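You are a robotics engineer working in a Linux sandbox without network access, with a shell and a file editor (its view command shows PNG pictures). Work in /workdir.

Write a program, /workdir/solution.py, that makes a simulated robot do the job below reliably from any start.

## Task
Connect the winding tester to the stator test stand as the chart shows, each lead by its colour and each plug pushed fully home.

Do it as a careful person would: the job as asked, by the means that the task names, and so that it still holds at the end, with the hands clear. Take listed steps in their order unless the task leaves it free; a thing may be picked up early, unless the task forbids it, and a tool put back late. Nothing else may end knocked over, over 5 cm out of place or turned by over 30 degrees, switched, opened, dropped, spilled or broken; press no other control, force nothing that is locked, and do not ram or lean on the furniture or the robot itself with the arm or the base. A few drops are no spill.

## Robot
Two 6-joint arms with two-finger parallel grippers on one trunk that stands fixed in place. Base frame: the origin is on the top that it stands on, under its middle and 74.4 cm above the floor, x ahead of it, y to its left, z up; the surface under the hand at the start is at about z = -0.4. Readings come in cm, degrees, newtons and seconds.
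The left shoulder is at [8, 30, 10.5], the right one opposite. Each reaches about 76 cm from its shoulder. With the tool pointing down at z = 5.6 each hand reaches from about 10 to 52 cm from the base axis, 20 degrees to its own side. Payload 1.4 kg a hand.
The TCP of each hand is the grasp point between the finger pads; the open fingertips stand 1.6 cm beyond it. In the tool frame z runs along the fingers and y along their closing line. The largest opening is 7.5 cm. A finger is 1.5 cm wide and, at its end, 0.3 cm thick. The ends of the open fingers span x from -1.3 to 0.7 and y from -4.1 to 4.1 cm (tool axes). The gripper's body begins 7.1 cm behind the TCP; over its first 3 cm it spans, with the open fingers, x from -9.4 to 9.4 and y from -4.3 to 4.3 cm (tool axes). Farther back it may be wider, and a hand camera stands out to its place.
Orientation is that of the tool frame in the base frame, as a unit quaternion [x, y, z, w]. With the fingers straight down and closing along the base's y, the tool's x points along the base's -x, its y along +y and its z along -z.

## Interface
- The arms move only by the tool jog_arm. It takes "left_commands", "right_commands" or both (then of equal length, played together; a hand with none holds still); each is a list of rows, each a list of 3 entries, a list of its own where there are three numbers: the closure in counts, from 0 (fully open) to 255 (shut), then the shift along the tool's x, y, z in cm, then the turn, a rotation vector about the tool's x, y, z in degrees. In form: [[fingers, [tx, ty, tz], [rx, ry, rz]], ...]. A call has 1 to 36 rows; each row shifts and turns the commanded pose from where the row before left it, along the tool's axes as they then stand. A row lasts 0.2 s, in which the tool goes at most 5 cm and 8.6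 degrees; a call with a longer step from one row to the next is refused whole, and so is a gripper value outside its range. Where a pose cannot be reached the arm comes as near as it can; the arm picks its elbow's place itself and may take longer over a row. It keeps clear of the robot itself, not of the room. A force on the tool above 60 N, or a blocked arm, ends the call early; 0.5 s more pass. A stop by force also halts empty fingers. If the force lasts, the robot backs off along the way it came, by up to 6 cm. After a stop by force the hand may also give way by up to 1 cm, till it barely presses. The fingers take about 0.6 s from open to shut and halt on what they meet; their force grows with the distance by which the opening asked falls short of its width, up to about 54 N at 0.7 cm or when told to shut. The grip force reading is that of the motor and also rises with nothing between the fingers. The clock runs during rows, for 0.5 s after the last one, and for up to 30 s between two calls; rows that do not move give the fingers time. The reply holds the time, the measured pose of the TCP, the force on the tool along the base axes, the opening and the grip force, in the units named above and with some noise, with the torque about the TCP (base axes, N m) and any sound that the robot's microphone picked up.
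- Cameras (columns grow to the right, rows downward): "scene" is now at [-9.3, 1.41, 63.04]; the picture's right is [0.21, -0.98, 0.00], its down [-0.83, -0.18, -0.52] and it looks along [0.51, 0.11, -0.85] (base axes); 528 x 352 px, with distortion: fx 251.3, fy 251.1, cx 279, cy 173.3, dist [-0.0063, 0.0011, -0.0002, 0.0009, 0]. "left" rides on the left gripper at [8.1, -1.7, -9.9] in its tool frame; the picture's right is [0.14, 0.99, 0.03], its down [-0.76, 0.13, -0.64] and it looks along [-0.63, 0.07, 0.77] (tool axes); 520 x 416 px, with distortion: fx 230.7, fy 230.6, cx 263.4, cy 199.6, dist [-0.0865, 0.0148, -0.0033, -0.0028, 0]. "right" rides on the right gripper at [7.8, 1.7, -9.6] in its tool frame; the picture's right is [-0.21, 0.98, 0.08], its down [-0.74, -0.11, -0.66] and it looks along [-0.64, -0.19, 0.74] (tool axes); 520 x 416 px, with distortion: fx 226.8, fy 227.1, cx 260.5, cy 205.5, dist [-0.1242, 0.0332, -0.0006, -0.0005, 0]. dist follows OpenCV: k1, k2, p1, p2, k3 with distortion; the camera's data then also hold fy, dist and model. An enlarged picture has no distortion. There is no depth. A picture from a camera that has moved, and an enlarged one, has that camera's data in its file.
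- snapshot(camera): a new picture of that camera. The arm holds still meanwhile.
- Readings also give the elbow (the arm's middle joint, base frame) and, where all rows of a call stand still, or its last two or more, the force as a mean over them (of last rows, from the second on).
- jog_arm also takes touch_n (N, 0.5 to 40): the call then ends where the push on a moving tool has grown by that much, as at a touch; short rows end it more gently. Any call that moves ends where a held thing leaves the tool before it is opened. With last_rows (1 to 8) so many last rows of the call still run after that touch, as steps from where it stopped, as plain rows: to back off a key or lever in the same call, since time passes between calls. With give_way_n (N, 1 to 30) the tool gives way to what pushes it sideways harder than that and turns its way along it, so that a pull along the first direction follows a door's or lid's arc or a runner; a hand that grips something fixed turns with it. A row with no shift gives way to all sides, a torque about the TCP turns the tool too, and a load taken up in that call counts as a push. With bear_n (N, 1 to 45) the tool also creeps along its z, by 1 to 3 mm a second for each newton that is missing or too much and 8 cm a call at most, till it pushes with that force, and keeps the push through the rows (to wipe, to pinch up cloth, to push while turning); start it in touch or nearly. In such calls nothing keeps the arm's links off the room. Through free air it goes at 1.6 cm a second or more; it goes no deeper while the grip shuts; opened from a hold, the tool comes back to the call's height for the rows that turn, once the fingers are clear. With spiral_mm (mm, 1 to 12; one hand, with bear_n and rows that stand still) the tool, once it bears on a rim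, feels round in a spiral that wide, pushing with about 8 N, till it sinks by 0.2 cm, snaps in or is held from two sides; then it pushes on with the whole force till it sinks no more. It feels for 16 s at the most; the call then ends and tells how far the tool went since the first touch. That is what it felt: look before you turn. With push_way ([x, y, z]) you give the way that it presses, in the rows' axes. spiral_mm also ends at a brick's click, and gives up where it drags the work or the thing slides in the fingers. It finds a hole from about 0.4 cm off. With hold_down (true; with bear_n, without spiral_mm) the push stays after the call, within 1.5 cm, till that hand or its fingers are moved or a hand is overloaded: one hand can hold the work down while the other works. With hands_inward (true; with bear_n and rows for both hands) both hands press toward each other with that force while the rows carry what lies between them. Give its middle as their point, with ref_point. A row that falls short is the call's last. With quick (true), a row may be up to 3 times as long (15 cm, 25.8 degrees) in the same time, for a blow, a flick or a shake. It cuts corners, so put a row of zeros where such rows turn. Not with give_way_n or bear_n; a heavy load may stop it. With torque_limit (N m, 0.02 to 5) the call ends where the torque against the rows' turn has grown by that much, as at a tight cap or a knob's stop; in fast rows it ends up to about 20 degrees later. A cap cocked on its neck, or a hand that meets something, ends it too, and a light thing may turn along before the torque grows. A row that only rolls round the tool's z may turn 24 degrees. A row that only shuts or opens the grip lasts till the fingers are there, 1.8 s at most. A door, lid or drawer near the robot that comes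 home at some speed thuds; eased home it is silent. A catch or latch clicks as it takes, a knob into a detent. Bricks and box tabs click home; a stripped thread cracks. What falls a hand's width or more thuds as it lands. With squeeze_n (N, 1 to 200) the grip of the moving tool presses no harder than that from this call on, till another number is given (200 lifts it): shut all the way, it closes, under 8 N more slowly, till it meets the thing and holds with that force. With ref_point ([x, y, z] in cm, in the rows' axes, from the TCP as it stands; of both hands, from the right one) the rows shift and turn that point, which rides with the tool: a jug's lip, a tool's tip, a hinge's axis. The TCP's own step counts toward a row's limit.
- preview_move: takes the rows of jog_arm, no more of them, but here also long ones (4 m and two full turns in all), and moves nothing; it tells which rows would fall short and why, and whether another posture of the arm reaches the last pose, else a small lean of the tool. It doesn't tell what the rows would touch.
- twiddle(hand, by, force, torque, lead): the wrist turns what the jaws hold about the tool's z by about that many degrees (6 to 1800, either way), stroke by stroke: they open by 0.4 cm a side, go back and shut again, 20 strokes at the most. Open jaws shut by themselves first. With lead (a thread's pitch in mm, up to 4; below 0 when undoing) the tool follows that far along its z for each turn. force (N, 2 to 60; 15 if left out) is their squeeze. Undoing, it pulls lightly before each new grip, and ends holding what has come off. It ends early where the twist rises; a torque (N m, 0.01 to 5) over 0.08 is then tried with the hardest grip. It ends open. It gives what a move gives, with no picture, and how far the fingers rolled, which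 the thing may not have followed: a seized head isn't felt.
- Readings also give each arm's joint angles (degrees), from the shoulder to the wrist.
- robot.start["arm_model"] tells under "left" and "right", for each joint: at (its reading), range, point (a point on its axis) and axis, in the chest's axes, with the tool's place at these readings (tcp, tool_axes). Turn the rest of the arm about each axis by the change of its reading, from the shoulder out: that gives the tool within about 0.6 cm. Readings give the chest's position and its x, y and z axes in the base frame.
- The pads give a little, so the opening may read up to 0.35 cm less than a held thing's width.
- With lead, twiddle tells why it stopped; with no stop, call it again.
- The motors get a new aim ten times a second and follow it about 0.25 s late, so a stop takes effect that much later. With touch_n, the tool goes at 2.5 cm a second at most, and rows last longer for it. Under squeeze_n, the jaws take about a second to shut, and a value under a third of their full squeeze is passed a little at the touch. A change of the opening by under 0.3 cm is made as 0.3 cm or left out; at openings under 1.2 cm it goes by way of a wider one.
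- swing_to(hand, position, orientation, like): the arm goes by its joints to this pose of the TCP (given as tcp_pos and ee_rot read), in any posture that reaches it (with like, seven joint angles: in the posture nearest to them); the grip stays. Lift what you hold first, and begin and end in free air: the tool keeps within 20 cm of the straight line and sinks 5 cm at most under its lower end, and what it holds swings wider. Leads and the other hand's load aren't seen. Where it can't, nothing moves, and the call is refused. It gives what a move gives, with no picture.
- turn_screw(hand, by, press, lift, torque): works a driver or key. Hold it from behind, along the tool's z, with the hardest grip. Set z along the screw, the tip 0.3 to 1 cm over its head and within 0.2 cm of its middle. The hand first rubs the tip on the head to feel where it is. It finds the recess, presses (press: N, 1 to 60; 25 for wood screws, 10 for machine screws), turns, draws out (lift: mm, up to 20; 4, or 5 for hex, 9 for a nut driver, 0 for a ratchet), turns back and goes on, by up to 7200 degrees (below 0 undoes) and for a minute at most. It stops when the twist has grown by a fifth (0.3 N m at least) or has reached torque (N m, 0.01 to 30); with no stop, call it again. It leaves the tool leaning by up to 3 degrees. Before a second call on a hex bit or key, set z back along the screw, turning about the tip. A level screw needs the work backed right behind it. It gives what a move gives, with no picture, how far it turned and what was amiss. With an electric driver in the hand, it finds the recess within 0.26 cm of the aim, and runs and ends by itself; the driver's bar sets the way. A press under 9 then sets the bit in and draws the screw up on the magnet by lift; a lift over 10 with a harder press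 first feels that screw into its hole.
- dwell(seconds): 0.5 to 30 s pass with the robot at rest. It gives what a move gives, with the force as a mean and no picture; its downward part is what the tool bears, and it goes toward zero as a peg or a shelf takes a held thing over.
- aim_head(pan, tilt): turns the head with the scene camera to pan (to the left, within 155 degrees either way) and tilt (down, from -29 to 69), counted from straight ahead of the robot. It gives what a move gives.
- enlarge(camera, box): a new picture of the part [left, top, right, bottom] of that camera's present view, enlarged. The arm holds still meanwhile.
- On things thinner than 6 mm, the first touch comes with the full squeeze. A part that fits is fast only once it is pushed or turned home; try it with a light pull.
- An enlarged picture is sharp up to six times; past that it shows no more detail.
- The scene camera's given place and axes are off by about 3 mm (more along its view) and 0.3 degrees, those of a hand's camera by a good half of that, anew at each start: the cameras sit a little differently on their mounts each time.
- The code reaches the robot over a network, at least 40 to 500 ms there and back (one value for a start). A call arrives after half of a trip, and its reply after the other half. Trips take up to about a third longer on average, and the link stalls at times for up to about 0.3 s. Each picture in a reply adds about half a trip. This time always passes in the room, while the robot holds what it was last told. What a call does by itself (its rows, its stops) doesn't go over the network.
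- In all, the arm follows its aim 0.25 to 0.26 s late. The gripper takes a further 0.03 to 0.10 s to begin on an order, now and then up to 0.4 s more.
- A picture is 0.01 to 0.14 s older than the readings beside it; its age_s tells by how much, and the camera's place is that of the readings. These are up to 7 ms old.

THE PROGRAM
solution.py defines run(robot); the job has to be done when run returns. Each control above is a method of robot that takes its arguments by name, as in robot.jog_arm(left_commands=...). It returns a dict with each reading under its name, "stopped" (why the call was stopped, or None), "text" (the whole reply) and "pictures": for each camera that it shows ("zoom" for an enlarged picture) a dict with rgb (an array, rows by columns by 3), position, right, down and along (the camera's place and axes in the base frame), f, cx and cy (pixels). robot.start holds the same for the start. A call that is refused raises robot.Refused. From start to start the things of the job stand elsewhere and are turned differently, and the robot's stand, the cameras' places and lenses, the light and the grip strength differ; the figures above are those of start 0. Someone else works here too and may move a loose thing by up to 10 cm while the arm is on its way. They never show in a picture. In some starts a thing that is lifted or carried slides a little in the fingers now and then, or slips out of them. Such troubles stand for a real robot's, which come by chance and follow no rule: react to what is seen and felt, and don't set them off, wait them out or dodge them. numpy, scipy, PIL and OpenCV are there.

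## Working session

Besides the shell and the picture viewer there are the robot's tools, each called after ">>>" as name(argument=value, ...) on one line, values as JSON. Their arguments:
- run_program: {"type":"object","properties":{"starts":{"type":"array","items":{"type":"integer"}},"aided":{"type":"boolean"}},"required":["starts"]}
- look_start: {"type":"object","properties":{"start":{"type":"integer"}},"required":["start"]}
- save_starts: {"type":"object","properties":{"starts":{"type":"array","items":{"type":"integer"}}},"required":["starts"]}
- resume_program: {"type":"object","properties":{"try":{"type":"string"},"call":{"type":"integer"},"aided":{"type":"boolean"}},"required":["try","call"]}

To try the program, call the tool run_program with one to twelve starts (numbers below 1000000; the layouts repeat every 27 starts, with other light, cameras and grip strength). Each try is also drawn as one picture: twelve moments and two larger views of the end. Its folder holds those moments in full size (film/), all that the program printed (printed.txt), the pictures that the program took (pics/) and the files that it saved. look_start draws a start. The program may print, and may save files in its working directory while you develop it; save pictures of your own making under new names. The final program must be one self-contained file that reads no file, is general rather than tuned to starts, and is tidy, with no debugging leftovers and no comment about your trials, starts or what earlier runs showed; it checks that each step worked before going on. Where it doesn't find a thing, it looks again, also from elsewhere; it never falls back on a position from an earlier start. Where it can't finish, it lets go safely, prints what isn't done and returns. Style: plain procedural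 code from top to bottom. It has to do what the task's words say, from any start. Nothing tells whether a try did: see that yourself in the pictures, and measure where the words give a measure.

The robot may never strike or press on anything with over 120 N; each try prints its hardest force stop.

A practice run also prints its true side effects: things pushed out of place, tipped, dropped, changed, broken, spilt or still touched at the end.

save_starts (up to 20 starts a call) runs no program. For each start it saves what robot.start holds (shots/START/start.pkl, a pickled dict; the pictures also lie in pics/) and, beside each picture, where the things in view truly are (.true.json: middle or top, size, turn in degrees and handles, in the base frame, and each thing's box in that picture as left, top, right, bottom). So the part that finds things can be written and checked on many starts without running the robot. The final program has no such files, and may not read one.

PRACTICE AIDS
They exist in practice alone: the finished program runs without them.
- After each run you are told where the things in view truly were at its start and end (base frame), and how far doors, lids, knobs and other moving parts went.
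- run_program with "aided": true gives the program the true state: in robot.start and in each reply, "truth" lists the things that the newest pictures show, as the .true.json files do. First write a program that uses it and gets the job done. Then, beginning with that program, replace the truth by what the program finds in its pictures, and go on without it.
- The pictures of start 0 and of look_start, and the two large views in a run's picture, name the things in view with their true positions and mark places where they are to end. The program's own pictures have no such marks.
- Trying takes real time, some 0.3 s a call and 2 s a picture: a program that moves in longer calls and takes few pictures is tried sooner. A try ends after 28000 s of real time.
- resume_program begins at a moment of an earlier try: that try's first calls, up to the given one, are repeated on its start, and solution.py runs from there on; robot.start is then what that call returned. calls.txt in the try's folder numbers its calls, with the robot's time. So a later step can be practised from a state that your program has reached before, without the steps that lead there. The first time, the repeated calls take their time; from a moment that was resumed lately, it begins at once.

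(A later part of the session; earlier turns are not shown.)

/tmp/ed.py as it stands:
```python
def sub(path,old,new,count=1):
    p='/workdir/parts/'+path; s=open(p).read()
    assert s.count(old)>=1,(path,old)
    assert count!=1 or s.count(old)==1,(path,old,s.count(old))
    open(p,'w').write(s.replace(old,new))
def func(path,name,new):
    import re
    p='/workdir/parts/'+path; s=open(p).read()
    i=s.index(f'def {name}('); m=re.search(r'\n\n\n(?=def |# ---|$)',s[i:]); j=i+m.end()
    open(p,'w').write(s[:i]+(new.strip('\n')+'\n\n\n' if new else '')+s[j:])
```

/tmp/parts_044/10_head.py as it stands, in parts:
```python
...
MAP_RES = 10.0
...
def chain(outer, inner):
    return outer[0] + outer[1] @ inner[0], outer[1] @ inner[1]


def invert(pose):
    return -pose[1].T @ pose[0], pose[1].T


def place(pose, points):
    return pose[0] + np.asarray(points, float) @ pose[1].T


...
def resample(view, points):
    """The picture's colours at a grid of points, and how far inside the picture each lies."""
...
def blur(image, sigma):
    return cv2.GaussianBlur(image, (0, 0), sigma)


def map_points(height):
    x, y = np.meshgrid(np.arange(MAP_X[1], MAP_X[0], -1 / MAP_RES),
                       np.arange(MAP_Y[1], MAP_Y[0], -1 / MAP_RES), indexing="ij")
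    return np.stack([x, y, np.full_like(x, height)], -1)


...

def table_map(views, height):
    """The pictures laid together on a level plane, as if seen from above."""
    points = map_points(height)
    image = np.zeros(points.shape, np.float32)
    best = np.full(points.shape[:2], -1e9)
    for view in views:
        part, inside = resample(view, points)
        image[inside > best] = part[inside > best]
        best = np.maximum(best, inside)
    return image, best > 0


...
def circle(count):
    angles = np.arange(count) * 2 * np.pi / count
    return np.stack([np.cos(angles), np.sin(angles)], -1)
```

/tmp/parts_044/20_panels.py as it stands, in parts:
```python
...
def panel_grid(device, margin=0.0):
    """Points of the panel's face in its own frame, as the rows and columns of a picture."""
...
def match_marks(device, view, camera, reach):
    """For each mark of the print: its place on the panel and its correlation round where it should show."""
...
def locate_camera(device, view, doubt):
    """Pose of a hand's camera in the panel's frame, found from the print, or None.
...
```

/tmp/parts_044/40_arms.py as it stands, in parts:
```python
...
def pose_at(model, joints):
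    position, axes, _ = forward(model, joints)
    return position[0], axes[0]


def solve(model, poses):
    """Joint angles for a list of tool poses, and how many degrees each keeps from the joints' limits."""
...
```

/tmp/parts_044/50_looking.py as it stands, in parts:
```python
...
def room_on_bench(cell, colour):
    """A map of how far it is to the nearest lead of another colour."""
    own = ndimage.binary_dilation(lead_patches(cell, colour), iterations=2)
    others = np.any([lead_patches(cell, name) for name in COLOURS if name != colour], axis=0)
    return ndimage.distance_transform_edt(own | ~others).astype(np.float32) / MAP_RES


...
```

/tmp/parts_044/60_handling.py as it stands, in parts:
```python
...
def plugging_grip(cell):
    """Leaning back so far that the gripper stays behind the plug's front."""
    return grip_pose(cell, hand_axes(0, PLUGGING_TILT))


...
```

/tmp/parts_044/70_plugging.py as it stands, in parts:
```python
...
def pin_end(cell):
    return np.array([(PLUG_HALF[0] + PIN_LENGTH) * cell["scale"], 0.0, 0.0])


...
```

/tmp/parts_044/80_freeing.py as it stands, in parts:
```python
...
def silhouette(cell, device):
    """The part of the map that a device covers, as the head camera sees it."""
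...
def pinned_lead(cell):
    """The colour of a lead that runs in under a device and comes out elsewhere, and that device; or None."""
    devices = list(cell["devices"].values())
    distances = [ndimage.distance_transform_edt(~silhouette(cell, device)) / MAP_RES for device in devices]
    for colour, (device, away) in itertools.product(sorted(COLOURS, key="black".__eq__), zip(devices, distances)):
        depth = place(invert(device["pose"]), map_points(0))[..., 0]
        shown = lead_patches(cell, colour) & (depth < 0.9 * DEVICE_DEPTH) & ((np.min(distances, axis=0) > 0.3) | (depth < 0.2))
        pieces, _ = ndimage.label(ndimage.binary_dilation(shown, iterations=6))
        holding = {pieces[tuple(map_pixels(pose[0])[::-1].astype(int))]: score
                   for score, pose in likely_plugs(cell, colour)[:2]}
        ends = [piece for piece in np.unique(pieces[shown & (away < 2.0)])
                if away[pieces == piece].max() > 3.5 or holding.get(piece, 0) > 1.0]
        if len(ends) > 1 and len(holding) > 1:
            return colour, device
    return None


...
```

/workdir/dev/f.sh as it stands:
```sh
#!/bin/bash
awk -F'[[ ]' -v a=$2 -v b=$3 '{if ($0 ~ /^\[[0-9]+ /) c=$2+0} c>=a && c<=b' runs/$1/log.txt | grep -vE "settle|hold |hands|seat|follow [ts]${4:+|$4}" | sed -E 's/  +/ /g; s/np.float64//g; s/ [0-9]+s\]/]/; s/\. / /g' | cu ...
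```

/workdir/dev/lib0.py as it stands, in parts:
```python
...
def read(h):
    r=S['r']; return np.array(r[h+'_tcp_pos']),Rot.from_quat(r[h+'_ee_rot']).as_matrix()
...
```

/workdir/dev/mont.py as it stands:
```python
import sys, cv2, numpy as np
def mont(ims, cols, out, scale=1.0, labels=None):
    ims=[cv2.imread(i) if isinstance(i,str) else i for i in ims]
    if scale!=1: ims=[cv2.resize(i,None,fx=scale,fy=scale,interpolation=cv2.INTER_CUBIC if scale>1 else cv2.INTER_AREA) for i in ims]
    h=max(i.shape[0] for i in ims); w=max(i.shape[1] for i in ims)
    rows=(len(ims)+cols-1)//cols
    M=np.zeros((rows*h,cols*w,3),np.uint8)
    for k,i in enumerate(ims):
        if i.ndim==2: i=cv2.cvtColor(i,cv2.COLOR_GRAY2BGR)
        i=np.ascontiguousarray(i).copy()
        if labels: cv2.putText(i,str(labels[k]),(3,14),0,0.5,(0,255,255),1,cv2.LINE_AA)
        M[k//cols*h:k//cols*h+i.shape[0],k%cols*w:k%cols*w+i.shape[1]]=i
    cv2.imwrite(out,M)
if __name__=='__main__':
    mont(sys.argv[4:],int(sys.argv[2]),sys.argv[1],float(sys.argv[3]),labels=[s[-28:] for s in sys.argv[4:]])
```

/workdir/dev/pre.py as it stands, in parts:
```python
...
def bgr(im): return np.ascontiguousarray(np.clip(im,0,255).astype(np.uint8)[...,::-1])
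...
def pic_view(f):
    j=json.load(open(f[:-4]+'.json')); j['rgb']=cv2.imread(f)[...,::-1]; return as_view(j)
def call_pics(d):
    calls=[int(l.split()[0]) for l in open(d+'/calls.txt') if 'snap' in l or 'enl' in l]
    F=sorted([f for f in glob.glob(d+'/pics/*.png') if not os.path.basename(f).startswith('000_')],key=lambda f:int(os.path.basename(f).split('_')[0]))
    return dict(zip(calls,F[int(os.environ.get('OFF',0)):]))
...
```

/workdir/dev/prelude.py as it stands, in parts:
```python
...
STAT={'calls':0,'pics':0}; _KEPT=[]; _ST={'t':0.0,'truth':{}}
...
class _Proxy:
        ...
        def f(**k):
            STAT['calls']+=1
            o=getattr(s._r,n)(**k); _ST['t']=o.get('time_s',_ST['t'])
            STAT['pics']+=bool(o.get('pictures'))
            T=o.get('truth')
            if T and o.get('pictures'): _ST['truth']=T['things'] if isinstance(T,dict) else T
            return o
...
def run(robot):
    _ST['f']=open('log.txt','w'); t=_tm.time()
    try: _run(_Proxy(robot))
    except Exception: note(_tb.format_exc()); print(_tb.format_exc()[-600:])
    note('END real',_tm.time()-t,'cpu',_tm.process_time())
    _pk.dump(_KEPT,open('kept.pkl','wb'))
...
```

View /workdir/view/m1.png

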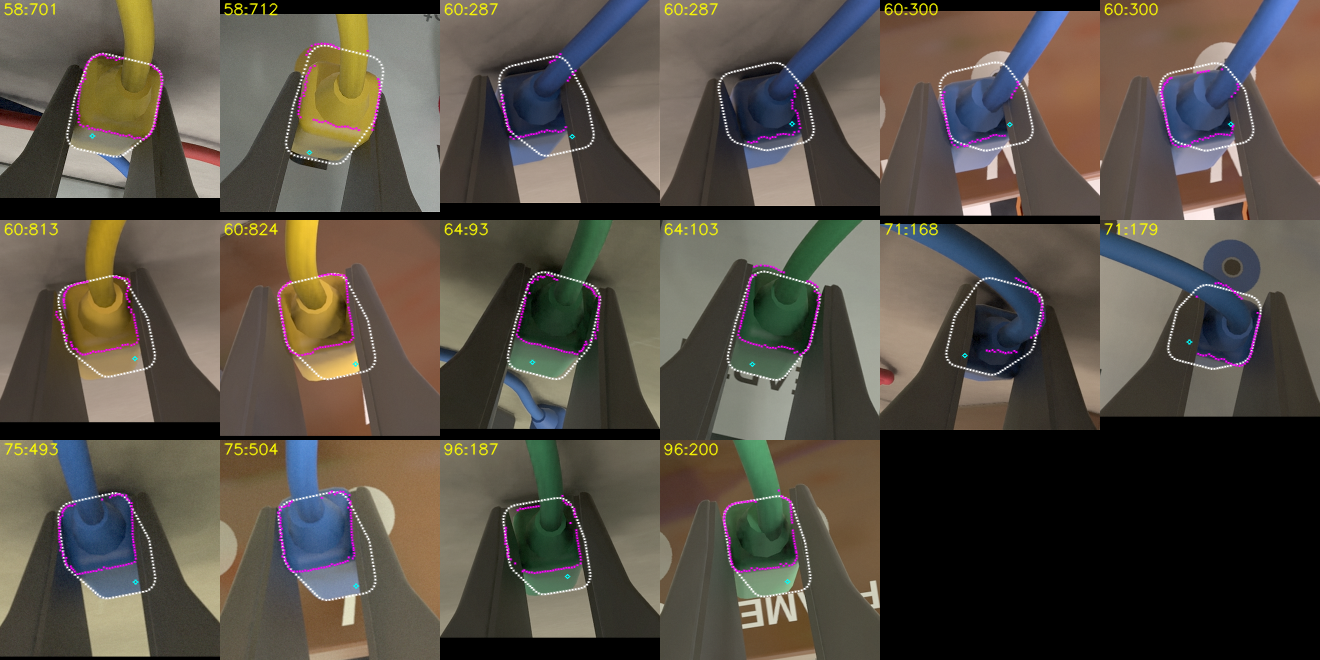

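```bash
cd /workdir; cat parts/20_panels.py; dev/f.sh 044_start78 676 690 "drive" ; dev/f.sh 044_start64 552 566 "sight [a-z]+ [0-9.]+ -?30" | cut -c1-160; python3 dev/pics.py runs/044_start78 3 0.8 679r 686 687r
```

```text
# ---------------------------------------------------------------- the two panels
# A panel's frame lies at its middle socket: x into the device, y to the left, z up.

def socket_places(device):
    return np.outer(np.arange(2, -3, -1) * SOCKET_PITCH * device["scale"], [0, 1, 0])


def panel_pose(cell, x, y, yaw, scale):
    return np.array([x, y, cell["table"] + SOCKET_HEIGHT * scale]), turn([0, 0, yaw])


def find_socket_rows(cell, views):
    """Rough poses of the devices, from rows of five evenly spaced discs."""
    height = cell["table"] + SOCKET_HEIGHT
    image, seen = table_map(views, height)
    image = np.log(blur(image, 0.8) + 12)
    steps = np.array([np.roll(image, np.round(5.0 * way).astype(int), (0, 1))
                      - np.roll(image, np.round(11.0 * way).astype(int), (0, 1)) for way in circle(12)])
    mean = steps.mean(0)
    contrast = np.linalg.norm(mean, axis=-1)
    spread = np.sort(np.linalg.norm(steps - mean, axis=-1), axis=0)[:10].mean(0)
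    score = contrast / (contrast + 3 * spread + 0.15) * seen
    peaks = (score == ndimage.maximum_filter(score, 15)) & (score > 0.42)
    spots = map_points(height)[peaks]
    near = ndimage.maximum_filter(score, 3)
    found = {}
    for first, last in itertools.permutations(spots, 2):
        across = first - last
        scale = np.linalg.norm(across) / (4 * SOCKET_PITCH)
        if not 0.85 < scale < 1.1 or abs(across[0]) > 1.2 * across[1]:
            continue
        pixels = map_pixels(np.linspace(first, last, 5))
        scores = np.sort(sample(near, pixels))
        kind = "stand" if sample(mean, pixels).mean() > 0 else "tester"
        if scores[1] > 0.42 and scores.mean() > found.get(kind, {"score": 0})["score"]:
            middle = (first + last) / 2
            found[kind] = {"kind": kind, "score": scores.mean(), "scale": scale, "plugged": {}, "slides": False,
                           "pose": panel_pose(cell, middle[0], middle[1], heading(across) - 90, scale)}
    return found


def panel_grid(device, margin=0.0):
    """Points of the panel's face in its own frame, as the rows and columns of a picture."""
    half = round(DEVICE_WIDTH / 2 * device["scale"] * PRINT_RES)
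    top = round((PANEL_HEIGHT[device["kind"]] - SOCKET_HEIGHT) * device["scale"] * PRINT_RES)
    bottom = round(SOCKET_HEIGHT * device["scale"] * PRINT_RES)
    extra = round(margin * PRINT_RES)
    z, y = np.mgrid[top + extra:-bottom - extra - 1:-1, half + extra:-half - extra - 1:-1] / PRINT_RES
    return np.stack([np.zeros_like(y), y, z], -1)


def panel_pixels(grid, points):
    return (grid[0, 0, 1:] - np.asarray(points)[..., 1:]) * PRINT_RES


def disc_centre(image, guess, radius):
    """Centre of the disc whose rim lies about that far from the guess, and how unround it is."""
    ways = circle(48)
    radii = np.arange(0.62 * radius, 1.38 * radius, 0.5)
    profile = sample(image, guess + ways[:, None] * radii[:, None])
    slope = np.linalg.norm(np.gradient(profile, axis=1), axis=-1)
    best = slope[:, 1:-1].argmax(1) + 1
    each = np.arange(len(ways))
    rim = ways * (radii[best] + 0.5 * peak_offset(*(slope[each, best + k] for k in (-1, 0, 1))))[:, None]
    fit = least_squares(lambda c: np.linalg.norm(rim - c[:2], axis=1) - c[2], [0, 0, radius],
                        loss="cauchy", f_scale=0.7)
    return guess + fit.x[:2], np.median(np.abs(fit.fun))


def measure_panel(cell, device, view):
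    """Refines a device's pose in a close picture and keeps its print. False if it doesn't fit."""
    for _ in range(3):
        grid = panel_grid(device)
        image = blur(resample(view, place(device["pose"], grid))[0], 1.0)
        discs = [disc_centre(image, guess, DISC_RADIUS * device["scale"] * PRINT_RES)
                 for guess in panel_pixels(grid, socket_places(device))]
        centres = np.array([np.r_[0, grid[0, 0, 1:] - centre / PRINT_RES] for centre, _ in discs])
        seen = project(view, place(device["pose"], centres))

        def misfit(guess):
            sockets = place(panel_pose(cell, *guess), socket_places({"scale": guess[3]}))
            return (project(view, sockets) - seen).ravel()

        fit = least_squares(misfit, [*device["pose"][0][:2], heading(device["pose"][1][:, 0]), device["scale"]])
        device.update(pose=panel_pose(cell, *fit.x), scale=fit.x[3])
    grid = panel_grid(device)
    image, inside = resample(view, place(device["pose"], grid))
    note("panel", device["kind"], fit.x, np.abs(fit.fun).max(), max(d[1] for d in discs))  #DBG
    if np.abs(fit.fun).max() > 1.0 or max(unround for _, unround in discs) > 0.8:
        return False
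    sockets = panel_pixels(grid, socket_places(device)).round().astype(int)
    allowed = np.zeros(image.shape[:2], np.uint8)
    allowed[22:-22, 22:-22] = inside[22:-22, 22:-22] > 16
    for socket in sockets:
        cv2.circle(allowed, socket.tolist(), 24, 0, -1)
    corners = cv2.goodFeaturesToTrack(blur(image.mean(-1), 1.5), 70, 0.02, 13, mask=allowed, blockSize=15)
    marks = [(*socket, 22) for socket in sockets] + [(*corner, 14) for corner in corners[:, 0].astype(int)]
    device.update(print=image, marks=marks)
    return True


def match_scores(image, device, mark, reach):
    """Correlation of one patch of the print with a picture of the panel that has a margin of reach."""
    column, row, half = mark
    rows, columns = device["print"].shape[:2]
    top, bottom = max(row - half, 0), min(row + half + 1, rows)
    left, right = max(column - half, 0), min(column + half + 1, columns)
    return cv2.matchTemplate(image[top:bottom + 2 * reach, left:right + 2 * reach],
                             blur(device["print"], 1.0)[top:bottom, left:right], cv2.TM_CCOEFF_NORMED)


def match_marks(device, view, camera, reach):
    """For each mark of the print: its place on the panel and its correlation round where it should show."""
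    image, inside = resample({**view, "pose": camera}, panel_grid(device, reach / PRINT_RES))
    image[inside < 0] = image.mean((0, 1))
    image = blur(image, 1.0) + np.indices(image.shape).sum(0).astype(np.float32) % 2
    grid = panel_grid(device)
    return (np.array([grid[row, column] for column, row, _ in device["marks"]]),
            np.array([match_scores(image, device, mark, reach) for mark in device["marks"]]))


def fit_camera(view, camera, expected, points, shifts, noise):
    """The camera pose that explains marks seen shifted on the panel, held loosely to the expected one."""
    seen = project({**view, "pose": camera}, points - np.c_[np.zeros(len(shifts)), shifts] / PRINT_RES)
    per_cm = view["f"][0] / np.linalg.norm(points - camera[0], axis=1, keepdims=True)

    def misfit(change):
        pose = nudge(camera, change)
        error = (project({**view, "pose": pose}, points) - seen) / per_cm / noise
        return np.r_[error.ravel(), gap(expected[0], pose) / expected[1]]

    fit = least_squares(misfit, np.zeros(6), loss="soft_l1")
    fit = least_squares(misfit, fit.x, loss="cauchy", f_scale=1.5)
    return nudge(camera, fit.x), np.linalg.norm(fit.fun[:-6].reshape(-1, 2), axis=1) * noise


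def locate_camera(device, view, doubt):
    """Pose of a hand's camera in the panel's frame, found from the print, or None.

    doubt is how many degrees the view's own pose may be off."""
    camera = chain(invert(device["pose"]), view["pose"])
    expected = camera, np.r_[[5.0] * 3, [doubt] * 3]
    reach = 90
    points, scores = match_marks(device, view, camera, reach)
    votes = ndimage.maximum_filter(np.clip(scores - 0.55, 0, 1) ** 2, (1, 7, 7))[:, ::2, ::2]
    spread = -(points - points.mean(0))[:, 1:] * PRINT_RES
    best = 0, None
    for slant, stretch in itertools.product(np.arange(-5, 6) * 0.025, np.arange(-3, 4) * 0.03):
        shifts = stretch * spread + slant * spread[:, ::-1] * [-1, 1]
        total = sum(np.roll(vote, -np.round(shift[::-1] / 2).astype(int), (0, 1))
                    for vote, shift in zip(votes, shifts))
        if total.max() > best[0]:
            best = total.max(), shifts + 2 * np.array(np.unravel_index(total.argmax(), total.shape))[::-1] - reach
    if best[1] is None:
        return None
    camera, _ = fit_camera(view, camera, expected, points, best[1], 0.5)
    for reach, noise in ((12, 0.08), (6, 0.03), (4, 0.02)):
        points, scores = match_marks(device, view, camera, reach)
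        kept, shifts = [], []
        for point, score in zip(points, scores):
            row, column = np.unravel_index(score.argmax(), score.shape)
            if score.max() > 0.78 and 0 < row < 2 * reach and 0 < column < 2 * reach:
                kept.append(point)
                shifts.append([column - reach + peak_offset(*score[row, column - 1:column + 2]),
                               row - reach + peak_offset(*score[row - 1:row + 2, column])])
        if len(kept) < 5:
            return None
        camera, errors = fit_camera(view, camera, expected, np.array(kept), np.array(shifts), noise)
    good = np.array(kept)[errors < 0.09]
    STAT.update(marks=len(points), kept=len(kept), good=len(good), med=round(float(np.median(errors)), 3))  #DBG
    return camera if len(good) >= max(5, 0.6 * len(kept)) and np.ptp(good[:, 1]) > 3.5 else None


[676] held red [-0.13 0.08 0.03] 0.79 [0.24 0.18 0.14]
[676] pitch -0.40 2.11 5.30
[676] sits True 0.24 0.15 -0.77
[679] NO PANEL {'calls': 679, 'pics': 261, 'marks': 16, 'kept': 10, 'good': 10, 'med': 0.007, 'round': 10}
[679] travel left 0.00 7 17.41 [ 49.05 -19.53 13.53]
[683] pinch [-0.28 -0.02 0.62]
[685] bear 3.00 [-0.62 -0.31 0.59] [-0.2, 0.0, 3.0]
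[685] !! P30
[687] NO PANEL {'calls': 687, 'pics': 263, 'marks': 16, 'kept': 10, 'good': 10, 'med': 0.007, 'round': 10}
[690] travel left 0.00 7 17.18 [26 42 25.]
[552] == PLUG blue stand right right direct
[552] travel right 1.18 0 43.74 [22.8 -4.89 6.63]
[553] drive r 21 q [ 48 -10 131 29 60 -50.] lead [ 0.49 -0.15 0.07 -0.43 -1.75 -0.12] tcp [22.53, -3.67, 6.85] F [0.5, -0.4, 2.8] w 3.55
[554] sight blue 2.00 0 0 off [1.83 0.09 0.08] [12.68 1.92 0.2 ] 0.39
[554] sight blue 2.00 0 15.00 off [ 1.23 0.12 -0.02] [-3.9 0.23 15.2 ] 0.35
[554] sight blue 2.00 0 -15.00 off [ 1.68 -0.01 -0 ] [-30.43 4.36 -3.76] 0.52
[554] sight blue 2.00 0 15.00 off [ 0.73 -0.38 0.26] [ -1.47 14.91 -23.73] 0.33
[554] !! rolled -31 -23 0
[555] drive r 9 q [ 66 -18 153 -3 88 -41.] lead [ 0.88 -0.94 -0.52 0.21 0.25 1.5 ] tcp [20.81, -2.53, 4.15] F [2.7, 1.2, 1.8] w 3.55
[556] drive r 5 q [ 66 -18 153 -3 86 -42.] lead [ 0.42 -1.23 -2.15 0.86 -1.06 0.6 ] tcp [20.42, -2.2, 4.09] F [1.2, -0.6, -3.3] w 3.55
[557] drive r 5 q [ 66 -19 153 -3 87 -42.] lead [ 0.2 -1.33 -2.36 1.55 -0.32 0.49] tcp [20.57, -2.21, 4.5] F [1.2, 0.1, -3.4] w 3.55
[558] sight blue 0.80 0 0 off [ 1.06 -0.84 0.57] [ 0.53 -0.29 -6.45] 0.25
[558] sight blue 0.80 0 6.00 off [ 0.99 -0.12 0.56] [-0.34 3.04 0.71] 0.30
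[558] sight blue 0.80 0 -6.00 off [ 1 -0.83 0.58] [ 0.7 0.15 -6.72] 0.30
[558] sight blue 0.80 0 6.00 off [ 0.77 -0.25 0.56] [ 1.01 7.06 -0.19] 0.19
[558] !! rolled -31 -23 0
[559] drive r 9 q [ 64 -16 154 -5 84 -43.] lead [ 0.19 2.72 1.03 -5.63 0.14 -0.01] tcp [20.91, -2.61, 2.89] F [-10.4, -19.4, 28.8] w 2.57
[560] drive r 5 q [ 64 -16 154 -5 84 -43.] lead [ 0.65 2.86 1.19 -5.85 2.6 0.29] tcp [20.78, -2.58, 2.87] F [-9.2, -21.2, 30.2] w 2.57
[561] drive r 5 q [ 64 -16 154 -5 84 -43.] lead [ 0.33 2.86 1.19 -5.86 2.5 0.39] tcp [20.81, -2.6, 2.87] F [-9.5, -20.3, 32.3] w 2.57
[562] sight blue 0.50 0 0 off [ 0.05 -0.23 0.15] [-1.55 0.32 0.35] 0.12
[562] sight blue 0.50 0 3.75 off [-0.04 -0.21 0.17] [-2.28 0.32 0.12] 0.14
[562] sight blue 0.50 0 -3.75 off [0.35 0.29 0.37] [13.14 1.03 -0.98] 0.15
[562] sight blue 0.50 0 3.75 off [0.23 0.32 0.22] [14.37 4.27 -1 ] 0.17
[562] rel [-1.24 0.56 1.13] 42.47 [-9.5, -20.3, 32.3]
[563] SAYS stopped in row 1 (right hand): the force on the tool passed its limit at 69 N (the readings are from after the stop); the commanded pose is now the m
[563] STOPPED right stopped in row 1 (right hand): the force on the tool passed its limit at 69 N (the readings are from after the stop); the commanded pose is 
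[564] drive r 3 q [ 67 -22 150 4 86 -40.] lead [-0.45 -1 -0.46 -0.47 0.12 0.78] tcp [19.8, -2.17, 6.02] F [1.1, -1.1, -3.6] w 1.28
[565] drive r 2 q [ 69 -26 146 11 88 -39.] lead [ 0 -1.21 -0.5 -0.02 0.27 0.88] tcp [18.98, -2.39, 8.62] F [1.7, -0.8, -4.2] w 1.26
[566] drive r 4 q [ 69 -26 146 12 88 -38.] lead [ 0 -1.14 -0.54 -0.98 0.06 0.77] tcp [18.91, -2.72, 8.37] F [2.0, 0.4, -4.0] w 1.26
[566] travel right -0.04 4 36.90 [ 33.09 -17.89 7.36]
```

View /workdir/view/m2.png

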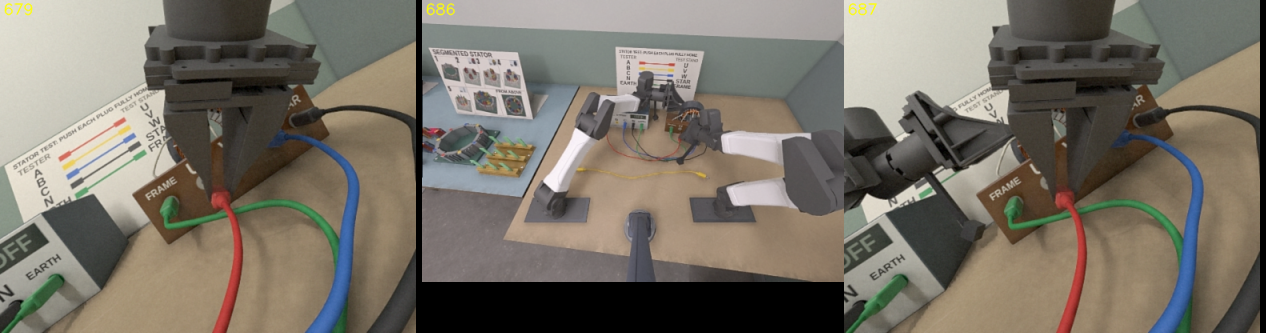

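```bash
cd /workdir; cat > /tmp/st2.py <<'EOF'
import glob,re,numpy as np
R=[]
for d in sorted(glob.glob('/workdir/runs/04[1-9]_*')):
    last=None; first=False
    for l in open(d+'/log.txt'):
        if '== ' in l: first=True
        m=re.search(r'drive .* lead \[(.*?)\] tcp .* F \[(.*?)\]',l)
        if m: last=(np.abs(np.array(m[1].split(),float)).max(),float(m[2].split(',')[2]))
        if '] rel ' in l and first: first=False; R.append((*last,d[-11:],l.strip()[:50]))
print(len(R),np.percentile([r[0] for r in R],[50,90,97,99]))
for r in sorted(R)[-10:]: print(r)
EOF
python3 /tmp/st2.py; grep "follow tester" runs/044_start71/log.txt | sed -E 's/\{.*//; s/follow tester//' | tr '\n' ' '; echo; dev/f.sh 044_start71 555 596 "drive|travel" | cut -c1-130; grep -c "NO PANEL" runs/04[1-4]*/log.txt | grep -v ":0"
```

```text
532 [1.2    2.09   2.6307 3.0469]
(np.float64(2.81), 15.8, '043_start55', '[416 501s] rel [-0.55 -1.81  2.22] -30.16 [-5.9, 7')
(np.float64(2.96), 8.3, '042_start51', '[1334 2069s] rel [-0.39  1.19  2.32] -14.37 [-2.0,')
(np.float64(3.04), -3.5, '043_start59', '[1157 1746s] rel [-0.39 -0.58  0.12] 13.08 [0.3, -')
(np.float64(3.04), 5.0, '042_start51', '[869 1354s] rel [-0.81  0.26  0.47] 38.62 [0.6, -2')
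(np.float64(3.05), 1.9, '043_start59', '[1016 1548s] rel [-0.05 -0.61  0.31] 41.89 [4.8, -')
(np.float64(3.14), 6.4, '044_start78', '[1529 3078s] rel [-0.41  0.59  0.84] 36.09 [0.0, -')
(np.float64(3.24), 0.0, '041_start35', '[498 762s] rel [-0.64 -0.24  0.42] 27.70 [-3.0, 7.')
(np.float64(3.45), 5.5, '041_start49', '[569 910s] rel [ 0.99 -0.88  1.17] 30.68 [2.0, 2.7')
(np.float64(4.02), 9.3, '042_start51', '[1308 2027s] rel [-0.98 -0.64  2.87] -1.38 [-2.4, ')
(np.float64(5.86), 32.3, '044_start64', '[562 832s] rel [-1.24  0.56  1.13] 42.47 [-9.5, -2')
[45 71s]  (0, 0) [ 51.13  12.34 -28.14]  [53 71s]  (0, 0) [ 51.13  12.34 -28.14]  [126 194s]  (0, 0) [ 51.13  12.34 -28.14]  [194 290s]  (0, 0) [ 51.13  12.34 -28.14]  [258 409s]  (0, 0) [ 52.51  11.55 -29.  ]  [299 464s]  (0, 0) [ 52.51  11.55 -28.99]  [370 577s]  (0, 0) [ 52.51  11.55 -28.99]  [452 722s]  (0, 0) [ 52.51  11.56 -28.96]  [505 801s]  (0, 0) [ 52.51  11.55 -28.96]  [604 985s]  (0, 0) [ 54.34  10.91 -36.72]  [651 1084s]  (0, 0) [ 55.37  10.54 -40.69]  [720 1214s]  (0, 0) [ 55.76  10.51 -42.17]  [757 1266s]  (0, 0) [ 55.76  10.51 -42.16]  [826 1370s]  (0, 0) [ 55.28   9.77 -38.82]  [888 1487s]  (0, 0) [ 55.25   9.71 -38.61]  [918 1546s]  (0, 0) [ 55.25   9.71 -38.61]  [957 1613s]  (0, 0) [ 55.25   9.71 -38.6 ]  [1022 1722s]  (0, 0) [ 55.25   9.71 -38.6 ]  [1030 1722s]  (0, 0) [ 55.25   9.71 -38.6 ]  
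[555] held red [ 0.42 0.07 -0.04] 0.54 [-0.52 -0.22 -0.35]
[555] pitch 0.30 46.85 18.77
[555] sits True -0.51 -0.35 -3.69
[560] pinch [0.33 0.11 0.29]
[562] bear 3.00 [-0.96 -0.17 -0.84] [-2.1, -0.9, 18.3]
[562] !! p-0
[566] line [-0.16 -0.54 -0.55]
[568] line [-0.04 -0.28 -0.09]
[570] line [ 0.01 -0.17 -0.07]
[572] line [ 0 -0.09 -0.01]
[573] FED red tester left [-0.85 0 0.1 ]
[576] PUSH red tester 5 [0.59 0.1 0.05] [ 0.88 -0.39 -3.02] [-0.8 -2.2 2.6] first [ 0.13 -0.04 -0.34]
[578] miss slipped 5
[580] line [-0.96 -0.29 -0.15]
[582] line [0.88 0.14 0.13]
[584] line [ 0 0.02 -0.08]
[585] FED red tester left [-0.85 0 0.1 ]
[588] PUSH red tester 5 [1.25 0.09 0.07] [ 0.29 -0.23 -1.11] [-1.4 -1.7 0.4] first [0.4 0.11 0.03]
[590] PUSH red tester 5 [1.31 0.11 0.02] [ 0.73 -0.43 -2.03] [-1.5 -1 1.7] first [0.4 0.11 0.03]
[592] PUSH red tester 7 [1.41 0.11 0.02] [ 0.84 -0.53 -2.34] [-1.3 -1.3 1.4] first [0.4 0.11 0.03]
[592] !! slid 7 2.00
[595] !! stuck 7
runs/041_start35/log.txt:1
runs/041_start51/log.txt:1
runs/041_start57/log.txt:3
runs/044_start68/log.txt:1
runs/044_start78/log.txt:16
```

```bash
cd /workdir && cat > /tmp/t46.py <<'EOF'
exec(open('/workdir/dev/pre.py').read())
def hand_view(d,call,hand,cell):
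    v=pic_view(call_pics(d)[call]); arm=cell[hand]
    j=solve(arm['model'],[chain(v['pose'],invert(arm['mount']))])[0][0]
    v['pose']=chain(pose_at(arm['fitted'],j),arm['mount']); return v
def cell_before(d,call):
    C=sorted(glob.glob(d+'/cell_*.pkl'),key=lambda f:int(f.split('_')[-1][:-4]))
    return pickle.load(open([f for f in C if int(f.split('_')[-1][:-4])<=call][-1],'rb'))
def cases(pat,key='NO PANEL'):
    for d in sorted(glob.glob(pat)):
        for l in open(d+'/log.txt'):
            w=l.split()
            if '== PLUG' in l: kind,hand=w[5],w[6]
            if '== AGAIN' in l: kind,hand=w[5],w[7]
            if key in l: yield d,int(w[0][1:]),kind,hand
if __name__=='__main__' and len(sys.argv)<2:
  ims=[];labs=[]
  for d,call,kind,hand in list(cases('runs/04[1-4]*'))[:9]:
    cell=cell_before(d,call); dev=cell['devices'][kind]; v=hand_view(d,call,hand,cell)
    cam=chain(invert(dev['pose']),v['pose'])
    im=bgr(resample({**v,'pose':cam},panel_grid(dev,1.0))[0]); pr=cv2.copyMakeBorder(bgr(dev['print']),20,20,20,20,cv2.BORDER_CONSTANT)
    pts,sc=match_marks(dev,v,cam,20)
    for (c,r,h),s in zip(dev['marks'],sc):
        cv2.rectangle(pr,(c+20-h,r+20-h),(c+20+h,r+20+h),(0,255,0) if s.max()>.78 else (0,0,255),1)
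    ims+= [cv2.resize(pr,(500,190)),cv2.resize(im,(500,190))]; labs+=['',f'{d[-2:]}:{call}']
  mont(ims,4,'view/m1.png',.7,labs)
EOF
python3 /tmp/t46.py
```

```text
Traceback (most recent call last):
  File "/tmp/t46.py", line 18, in <module>
    for d,call,kind,hand in list(cases('runs/04[1-4]*'))[:9]:
                            ~~~~^^^^^^^^^^^^^^^^^^^^^^^^
  File "/tmp/t46.py", line 14, in cases
    if '== AGAIN' in l: kind,hand=w[5],w[7]
                                       ~^^^
IndexError: list index out of range
```

View /workdir/view/m1.png

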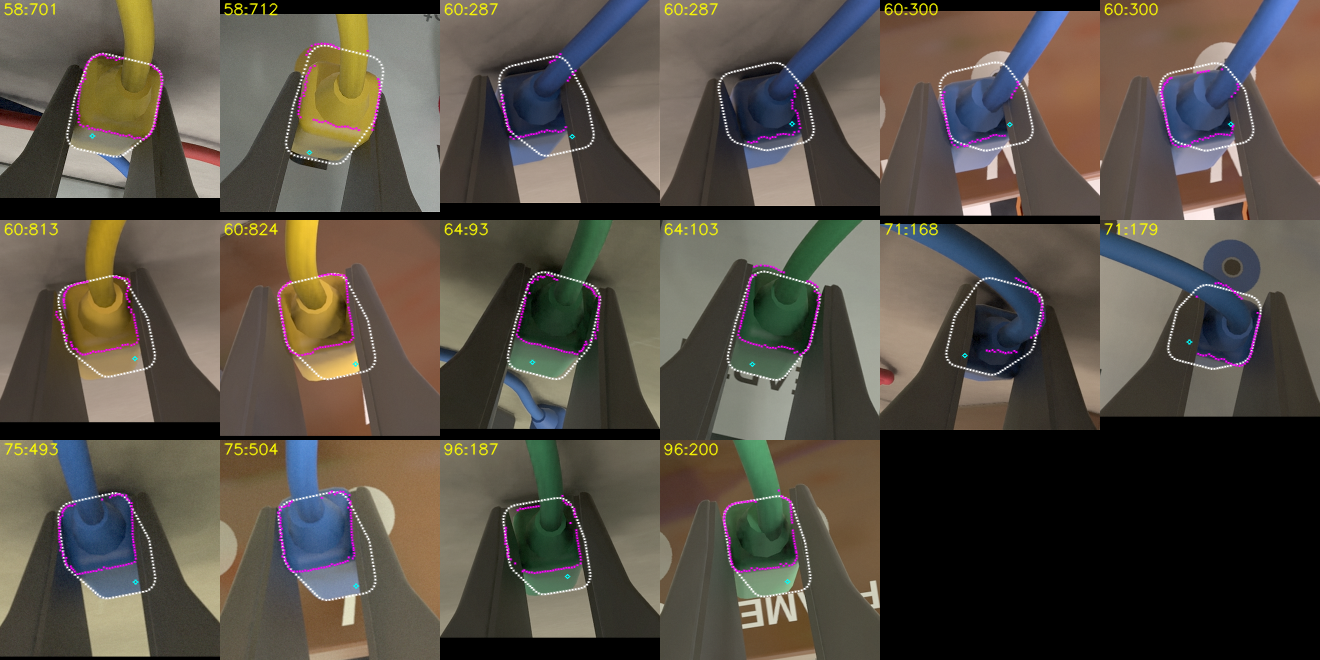

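```bash
cd /workdir && sed -i "s/kind,hand=w\[5\],w\[7\]/kind,hand=w[5],(w[7:] or [hand])[0]/" /tmp/t46.py && python3 /tmp/t46.py
```

```text
(no output)
```

View /workdir/view/m1.png

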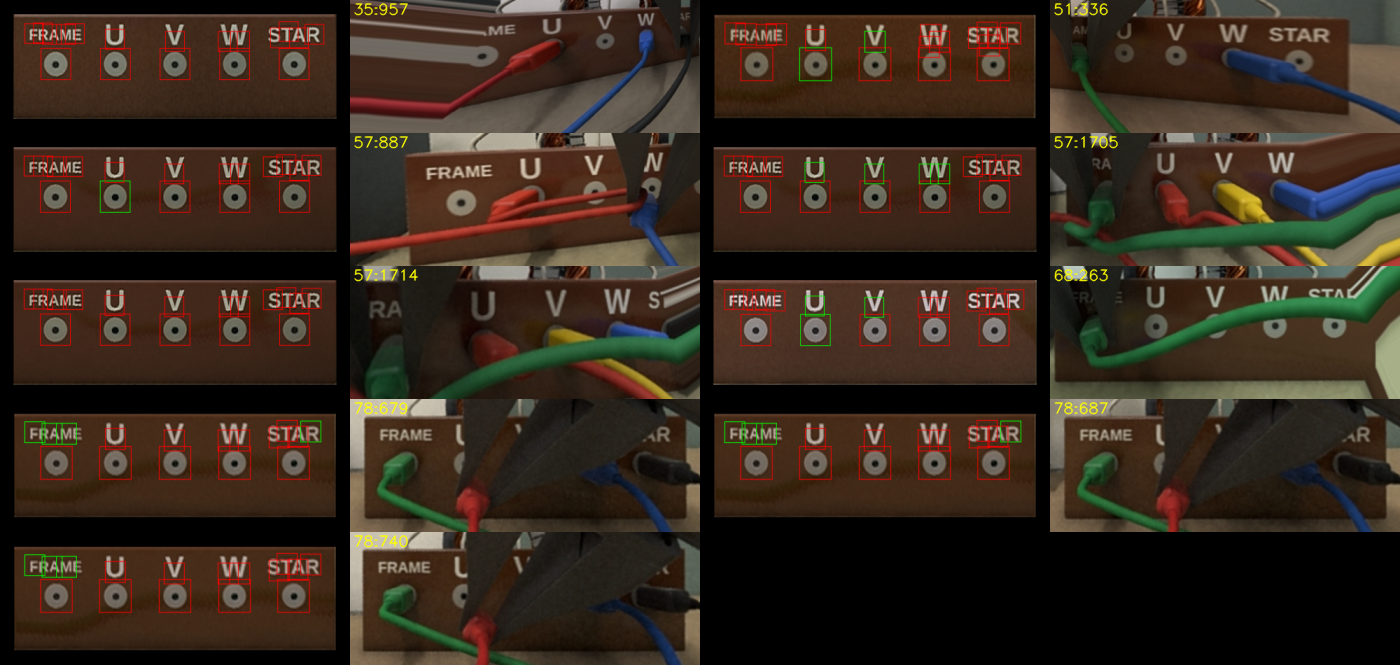

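```bash
cd /workdir && cat > /tmp/t47.py <<'EOF'
import sys; sys.argv.append('x')
exec(open('/tmp/t46.py').read())
def remark(dev,border,apart,most):
    image=dev['print']; sockets=np.array([m[:2] for m in dev['marks'][:5]])
    allowed=np.zeros(image.shape[:2],np.uint8); allowed[border:-22,22:-22]=1
    for s in sockets: cv2.circle(allowed,s.tolist(),24,0,-1)
    c=cv2.goodFeaturesToTrack(blur(image.mean(-1),1.5),most,0.02,apart,mask=allowed,blockSize=apart+2)
    return {**dev,'marks':dev['marks'][:5]+[(*x,14) for x in c[:,0].astype(int)]}
C=list(cases('runs/044*'))[::2]; n0=len(C)
C+=[c for c in cases('runs/044_start[67][0178]','] line ') if c[2]=='stand'][::7]
for i,(d,call,kind,hand) in enumerate(C):
    cell=cell_before(d,call); dev=cell['devices'][kind]; v=hand_view(d,call,hand,cell); out=[]; ref=None
    tip=place(chain(invert(cell[hand]['mount']),invert(plugging_grip(cell))),pin_end(cell))
    for D in (dev,remark(dev,17,7,70),remark(dev,17,5,70)):
        cam=locate_camera(D,v,1.0)
        if cam and ref is None: ref=place(cam,tip)
        out.append(f"{STAT['good']}/{STAT['kept']}/{STAT['marks']} {place(cam,tip)-ref}" if cam else '-')
    print('F' if i<n0 else ' ',d[-2:],call,' | '.join(out).replace('[0. 0. 0.]',''))
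EOF
timeout 550 python3 /tmp/t47.py
```

```text
F 68 263 - | 12/14/48  | 14/16/57 [ 0.03 -0.01 -0.  ]
F 78 687 - | 18/18/41  | 26/26/55 [-0.02 -0.01  0.  ]
F 78 748 - | - | 21/21/55 
F 78 816 - | 17/17/41  | 26/26/55 [-0.02 -0.01  0.  ]
F 78 924 - | - | 21/21/55 
F 78 993 - | 18/18/41  | 25/25/55 [-0. -0.  0.]
F 78 1064 - | 16/16/41  | 25/25/55 [-0.03 -0.01  0.01]
F 78 1558 - | 17/17/41  | 25/25/55 [-0. -0.  0.]
F 78 1629 - | 18/18/41  | 26/26/55 [-0. -0.  0.]
  60 159 11/11/17  | 31/31/43 [ 0.01 -0.    0.  ] | 41/41/59 [ 0.02 -0.01  0.  ]
  60 639 8/8/17  | 23/23/43 [-0.03 -0.    0.  ] | 33/33/59 [-0.02 -0.    0.  ]
  67 287 8/8/19  | 13/13/38 [ 0.01 -0.   -0.  ] | 16/16/58 [ 0.03 -0.   -0.01]
  67 543 11/11/19  | 24/24/38 [-0. -0. -0.] | 37/37/58 [-0. -0. -0.]
  68 245 15/15/18  | 42/42/48 [ 0.  0. -0.] | 50/50/57 [ 0. -0. -0.]
  68 297 6/6/18  | 19/19/48 [-0.03  0.01  0.  ] | 23/23/57 [-0.03  0.01  0.  ]
  68 470 11/11/18  | 32/32/48 [ 0.01 -0.   -0.  ] | 36/36/57 [-0.01  0.    0.  ]
  68 598 8/8/18  | 19/19/48 [ 0.01  0.01 -0.  ] | 27/27/57 [ 0.12  0.02 -0.01]
  68 1053 8/8/18  | 25/25/48 [-0.01 -0.    0.  ] | 29/29/57 [ 0.01 -0.   -0.01]
  70 334 15/15/19  | 39/39/44 [ 0. -0.  0.] | 51/51/58 [-0. -0.  0.]
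  70 675 10/10/19  | 25/25/44 [-0.02  0.    0.  ] | 31/31/58 [-0.02 -0.    0.  ]
  71 110 14/14/19  | 32/32/41 [-0.  0.  0.] | 43/43/55 [-0.01  0.    0.01]
  71 812 14/14/19  | 35/35/41 [ 0. -0. -0.] | 48/48/55 [-0. -0. -0.]
  78 172 12/12/16  | 28/28/41 [ 0.   -0.01  0.  ] | 36/36/55 [ 0.02 -0.01 -0.  ]
  78 214 8/8/16  | 23/23/41 [-0.02  0.    0.  ] | 31/31/55 [-0.01  0.01  0.01]
  78 1443 8/8/16  | 26/26/41 [0.   0.01 0.  ] | 39/39/55 [-0.    0.01  0.  ]
```

```bash
cd /workdir && cat > /tmp/e47.py <<'EOF'
exec(open('/workdir/dev/ed.py').read())
func('10_head.py','table_map','''def table_map(views, height):
    """The pictures laid together on a level plane, as if seen from above, and where any of them shows it."""
    images, seen = [], []
    for strip in np.array_split(map_points(height), 12):
        parts, insides = zip(*(resample(view, strip) for view in views))
        images.append(np.choose(np.argmax(insides, axis=0)[..., None], parts))
        seen.append(np.max(insides, axis=0) > 0)
    return np.concatenate(images), np.concatenate(seen)
''')
sub('20_panels.py','''    steps = np.array([np.roll(image, np.round(5.0 * way).astype(int), (0, 1))
                      - np.roll(image, np.round(11.0 * way).astype(int), (0, 1)) for way in circle(12)])
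    mean = steps.mean(0)
''','''    mean = sum(rim_step(image, way) for way in circle(12)) / 12
''')
sub('20_panels.py','np.sort(np.linalg.norm(steps - mean, axis=-1), axis=0)[:10].mean(0)','np.sort([np.linalg.norm(rim_step(image, way) - mean, axis=-1) for way in circle(12)], axis=0)[:10].mean(0)')
sub('20_panels.py','''def find_socket_rows(''','''def rim_step(image, way):
    """For each pixel of a map, how the colour changes in this direction across the rim of a socket's disc round it."""
    inner, outer = (np.roll(image, np.round(radius * MAP_RES * way).astype(int), (0, 1)) for radius in (0.5, 1.1))
    return inner - outer


def find_socket_rows(''')
sub('80_freeing.py','''    devices = list(cell["devices"].values())
    distances = [ndimage.distance_transform_edt(~silhouette(cell, device)) / MAP_RES for device in devices]
''','''    devices = list(cell["devices"].values())
    distances = [distance_to(silhouette(cell, device)) for device in devices]
''')
sub('50_looking.py','return ndimage.distance_transform_edt(own | ~others).astype(np.float32) / MAP_RES','return distance_to(others & ~own)')
sub('10_head.py','''def table_map(''','''def distance_to(part):
    """A map of how far it is to this part of the map."""
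    return cv2.distanceTransform((~part).astype(np.uint8), cv2.DIST_L2, cv2.DIST_MASK_PRECISE) / MAP_RES


def table_map(''')
EOF
python3 /tmp/e47.py; sed -i "s/^cell,_=T('map',lambda:remap(d,400))/&; [v.update(misses=[]) for v in cell['devices'].values()]; r=room_on_bench(cell,'red'); print(r.dtype,r.max(),distance_to(np.zeros((5,5),bool)).max())/" /tmp/t48.py; python3 /tmp/t48.py; sed -i "s/'cpu',_tm.process_time())/'cpu',_tm.process_time(),'rss',open('\/proc\/self\/statm').read().split()[1],__import__('resource').getrusage(0).ru_maxrss)/" dev/prelude.py; grep -n "END real" dev/prelude.py; X="drive|travel|candidate|ROUND|preview|SETBACK|sight [a-z]+ [0-9.]+ (-?30 0|0 -?[1-9])"; dev/f.sh 044_start54 784 905 "$X" | cut -c1-110
```

```text
imports (93, 93)
rows 121 MB (115, 256) 0.8 s
{'tester': (array([47.1 , 10.25,  3.06]), np.float32(0.7722791)), 'stand': (array([ 44.1 , -14.65,   3.08]), np.float32(0.86115426))}
map 67 MB (183, 256) 0.6 s
float32 29.049612 1.8446743e+18
likely 56 MB (206, 256) 0.3 s
[(1.224, array([ 12.8, -25.2,   0.1]), np.float64(-100.0)), (1.175, array([20.6, 23.2,  0.1]), np.float64(109.99999999999999))]
pinned 79 MB (244, 256) 2.8 s
spots 33 MB (244, 256) 0.2 s
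roll 11 MB (247, 256) 7.3 s
locate 32 MB (250, 256) 0.9 s
[784] == PLUG yellow stand right right flip
[786] sight yellow 2.00 0 0 off [-0.15 -0.26 0.23] [ 2.49 0.86 -0.08] 0.81
[789] sight yellow 0.80 0 0 off [ 0.05 0.08 -0.02] [ 7.75 0.49 -0.51] 0.88
[793] sight yellow 0.50 0 0 off [-0.01 0.03 -0.09] [7.68 0.82 0.01] 0.88
[793] rel [ 0.13 -0.22 0.31] -12.89 [2.6, 1.4, 0.6]
[797] spot [24 0 0.24] -15.00 2.14 0.99
[797] !! laid
[823] ready? [-0.06 -0.06] 0.52
[823] grip 1.80 right [[ 0 14 0 0.3]]
[824] == PLUG yellow stand right right fwd
[826] sight yellow 2.00 0 0 off [-0.32 -0.07 0.2 ] [33.45 -1.03 3.21] 0.79
[826] !! rolled 33 24 0
[830] sight yellow 0.80 0 0 off [-0.2 0.06 0.15] [-3.82 -2.13 -1.95] 0.56
[834] sight yellow 0.50 0 0 off [ 0.02 -0.1 -0.05] [24.17 -0.8 1.81] 0.62
[834] rel [-0.26 -0.13 0.28] 13.93 [-1.6, -3.9, -0.8]
[835] !! slip -2.50
[839] spot [24 6 0.48] 15.00 0.52 1.00
[839] !! laid
[866] ready? [0.77 0.85] 0.00
[866] grip 1.80 right [[ 0 14 0 0.3]]
[867] == PLUG yellow stand right right fwd
[869] sight yellow 2.00 0 0 off [-0.14 0.05 0.26] [33.34 1.88 6.78] 0.85
[869] !! rolled 33 24 0
[873] sight yellow 0.80 0 0 off [-0.12 0.13 0.06] [-1.07 -1.29 -2.11] 0.57
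[877] sight yellow 0.50 0 0 off [-0.09 -0.14 -0.04] [32.96 1.56 0.81] 0.86
[878] gentle 0.40 7.20
[878] !! wide 0.40
[879] !! rolled 33 24 0
[883] sight yellow 0.50 0 0 off [ 0 -0.27 -0.02] [17.69 1.33 -8.82] 0.76
[883] rel [-0.38 0.21 0.78] 12.78 [0.5, -0.9, -0.6]
[884] !! slip -2.50
[887] spot [24 8 0.39] 15.00 0.27 0.90
[896] pivot 12.57 33.61 pad [-0.34 -0.03 0.16] grip 4.90 1.35
[898] parted 1.60 1.65 5.60
[899] rel [-0.33 0 0.58] 40.84 [-0.3, -0.6, 0.4]
[900] held yellow [0.13 0.04 0.29] 0.38 [-0.01 0.12 -0.05]
```

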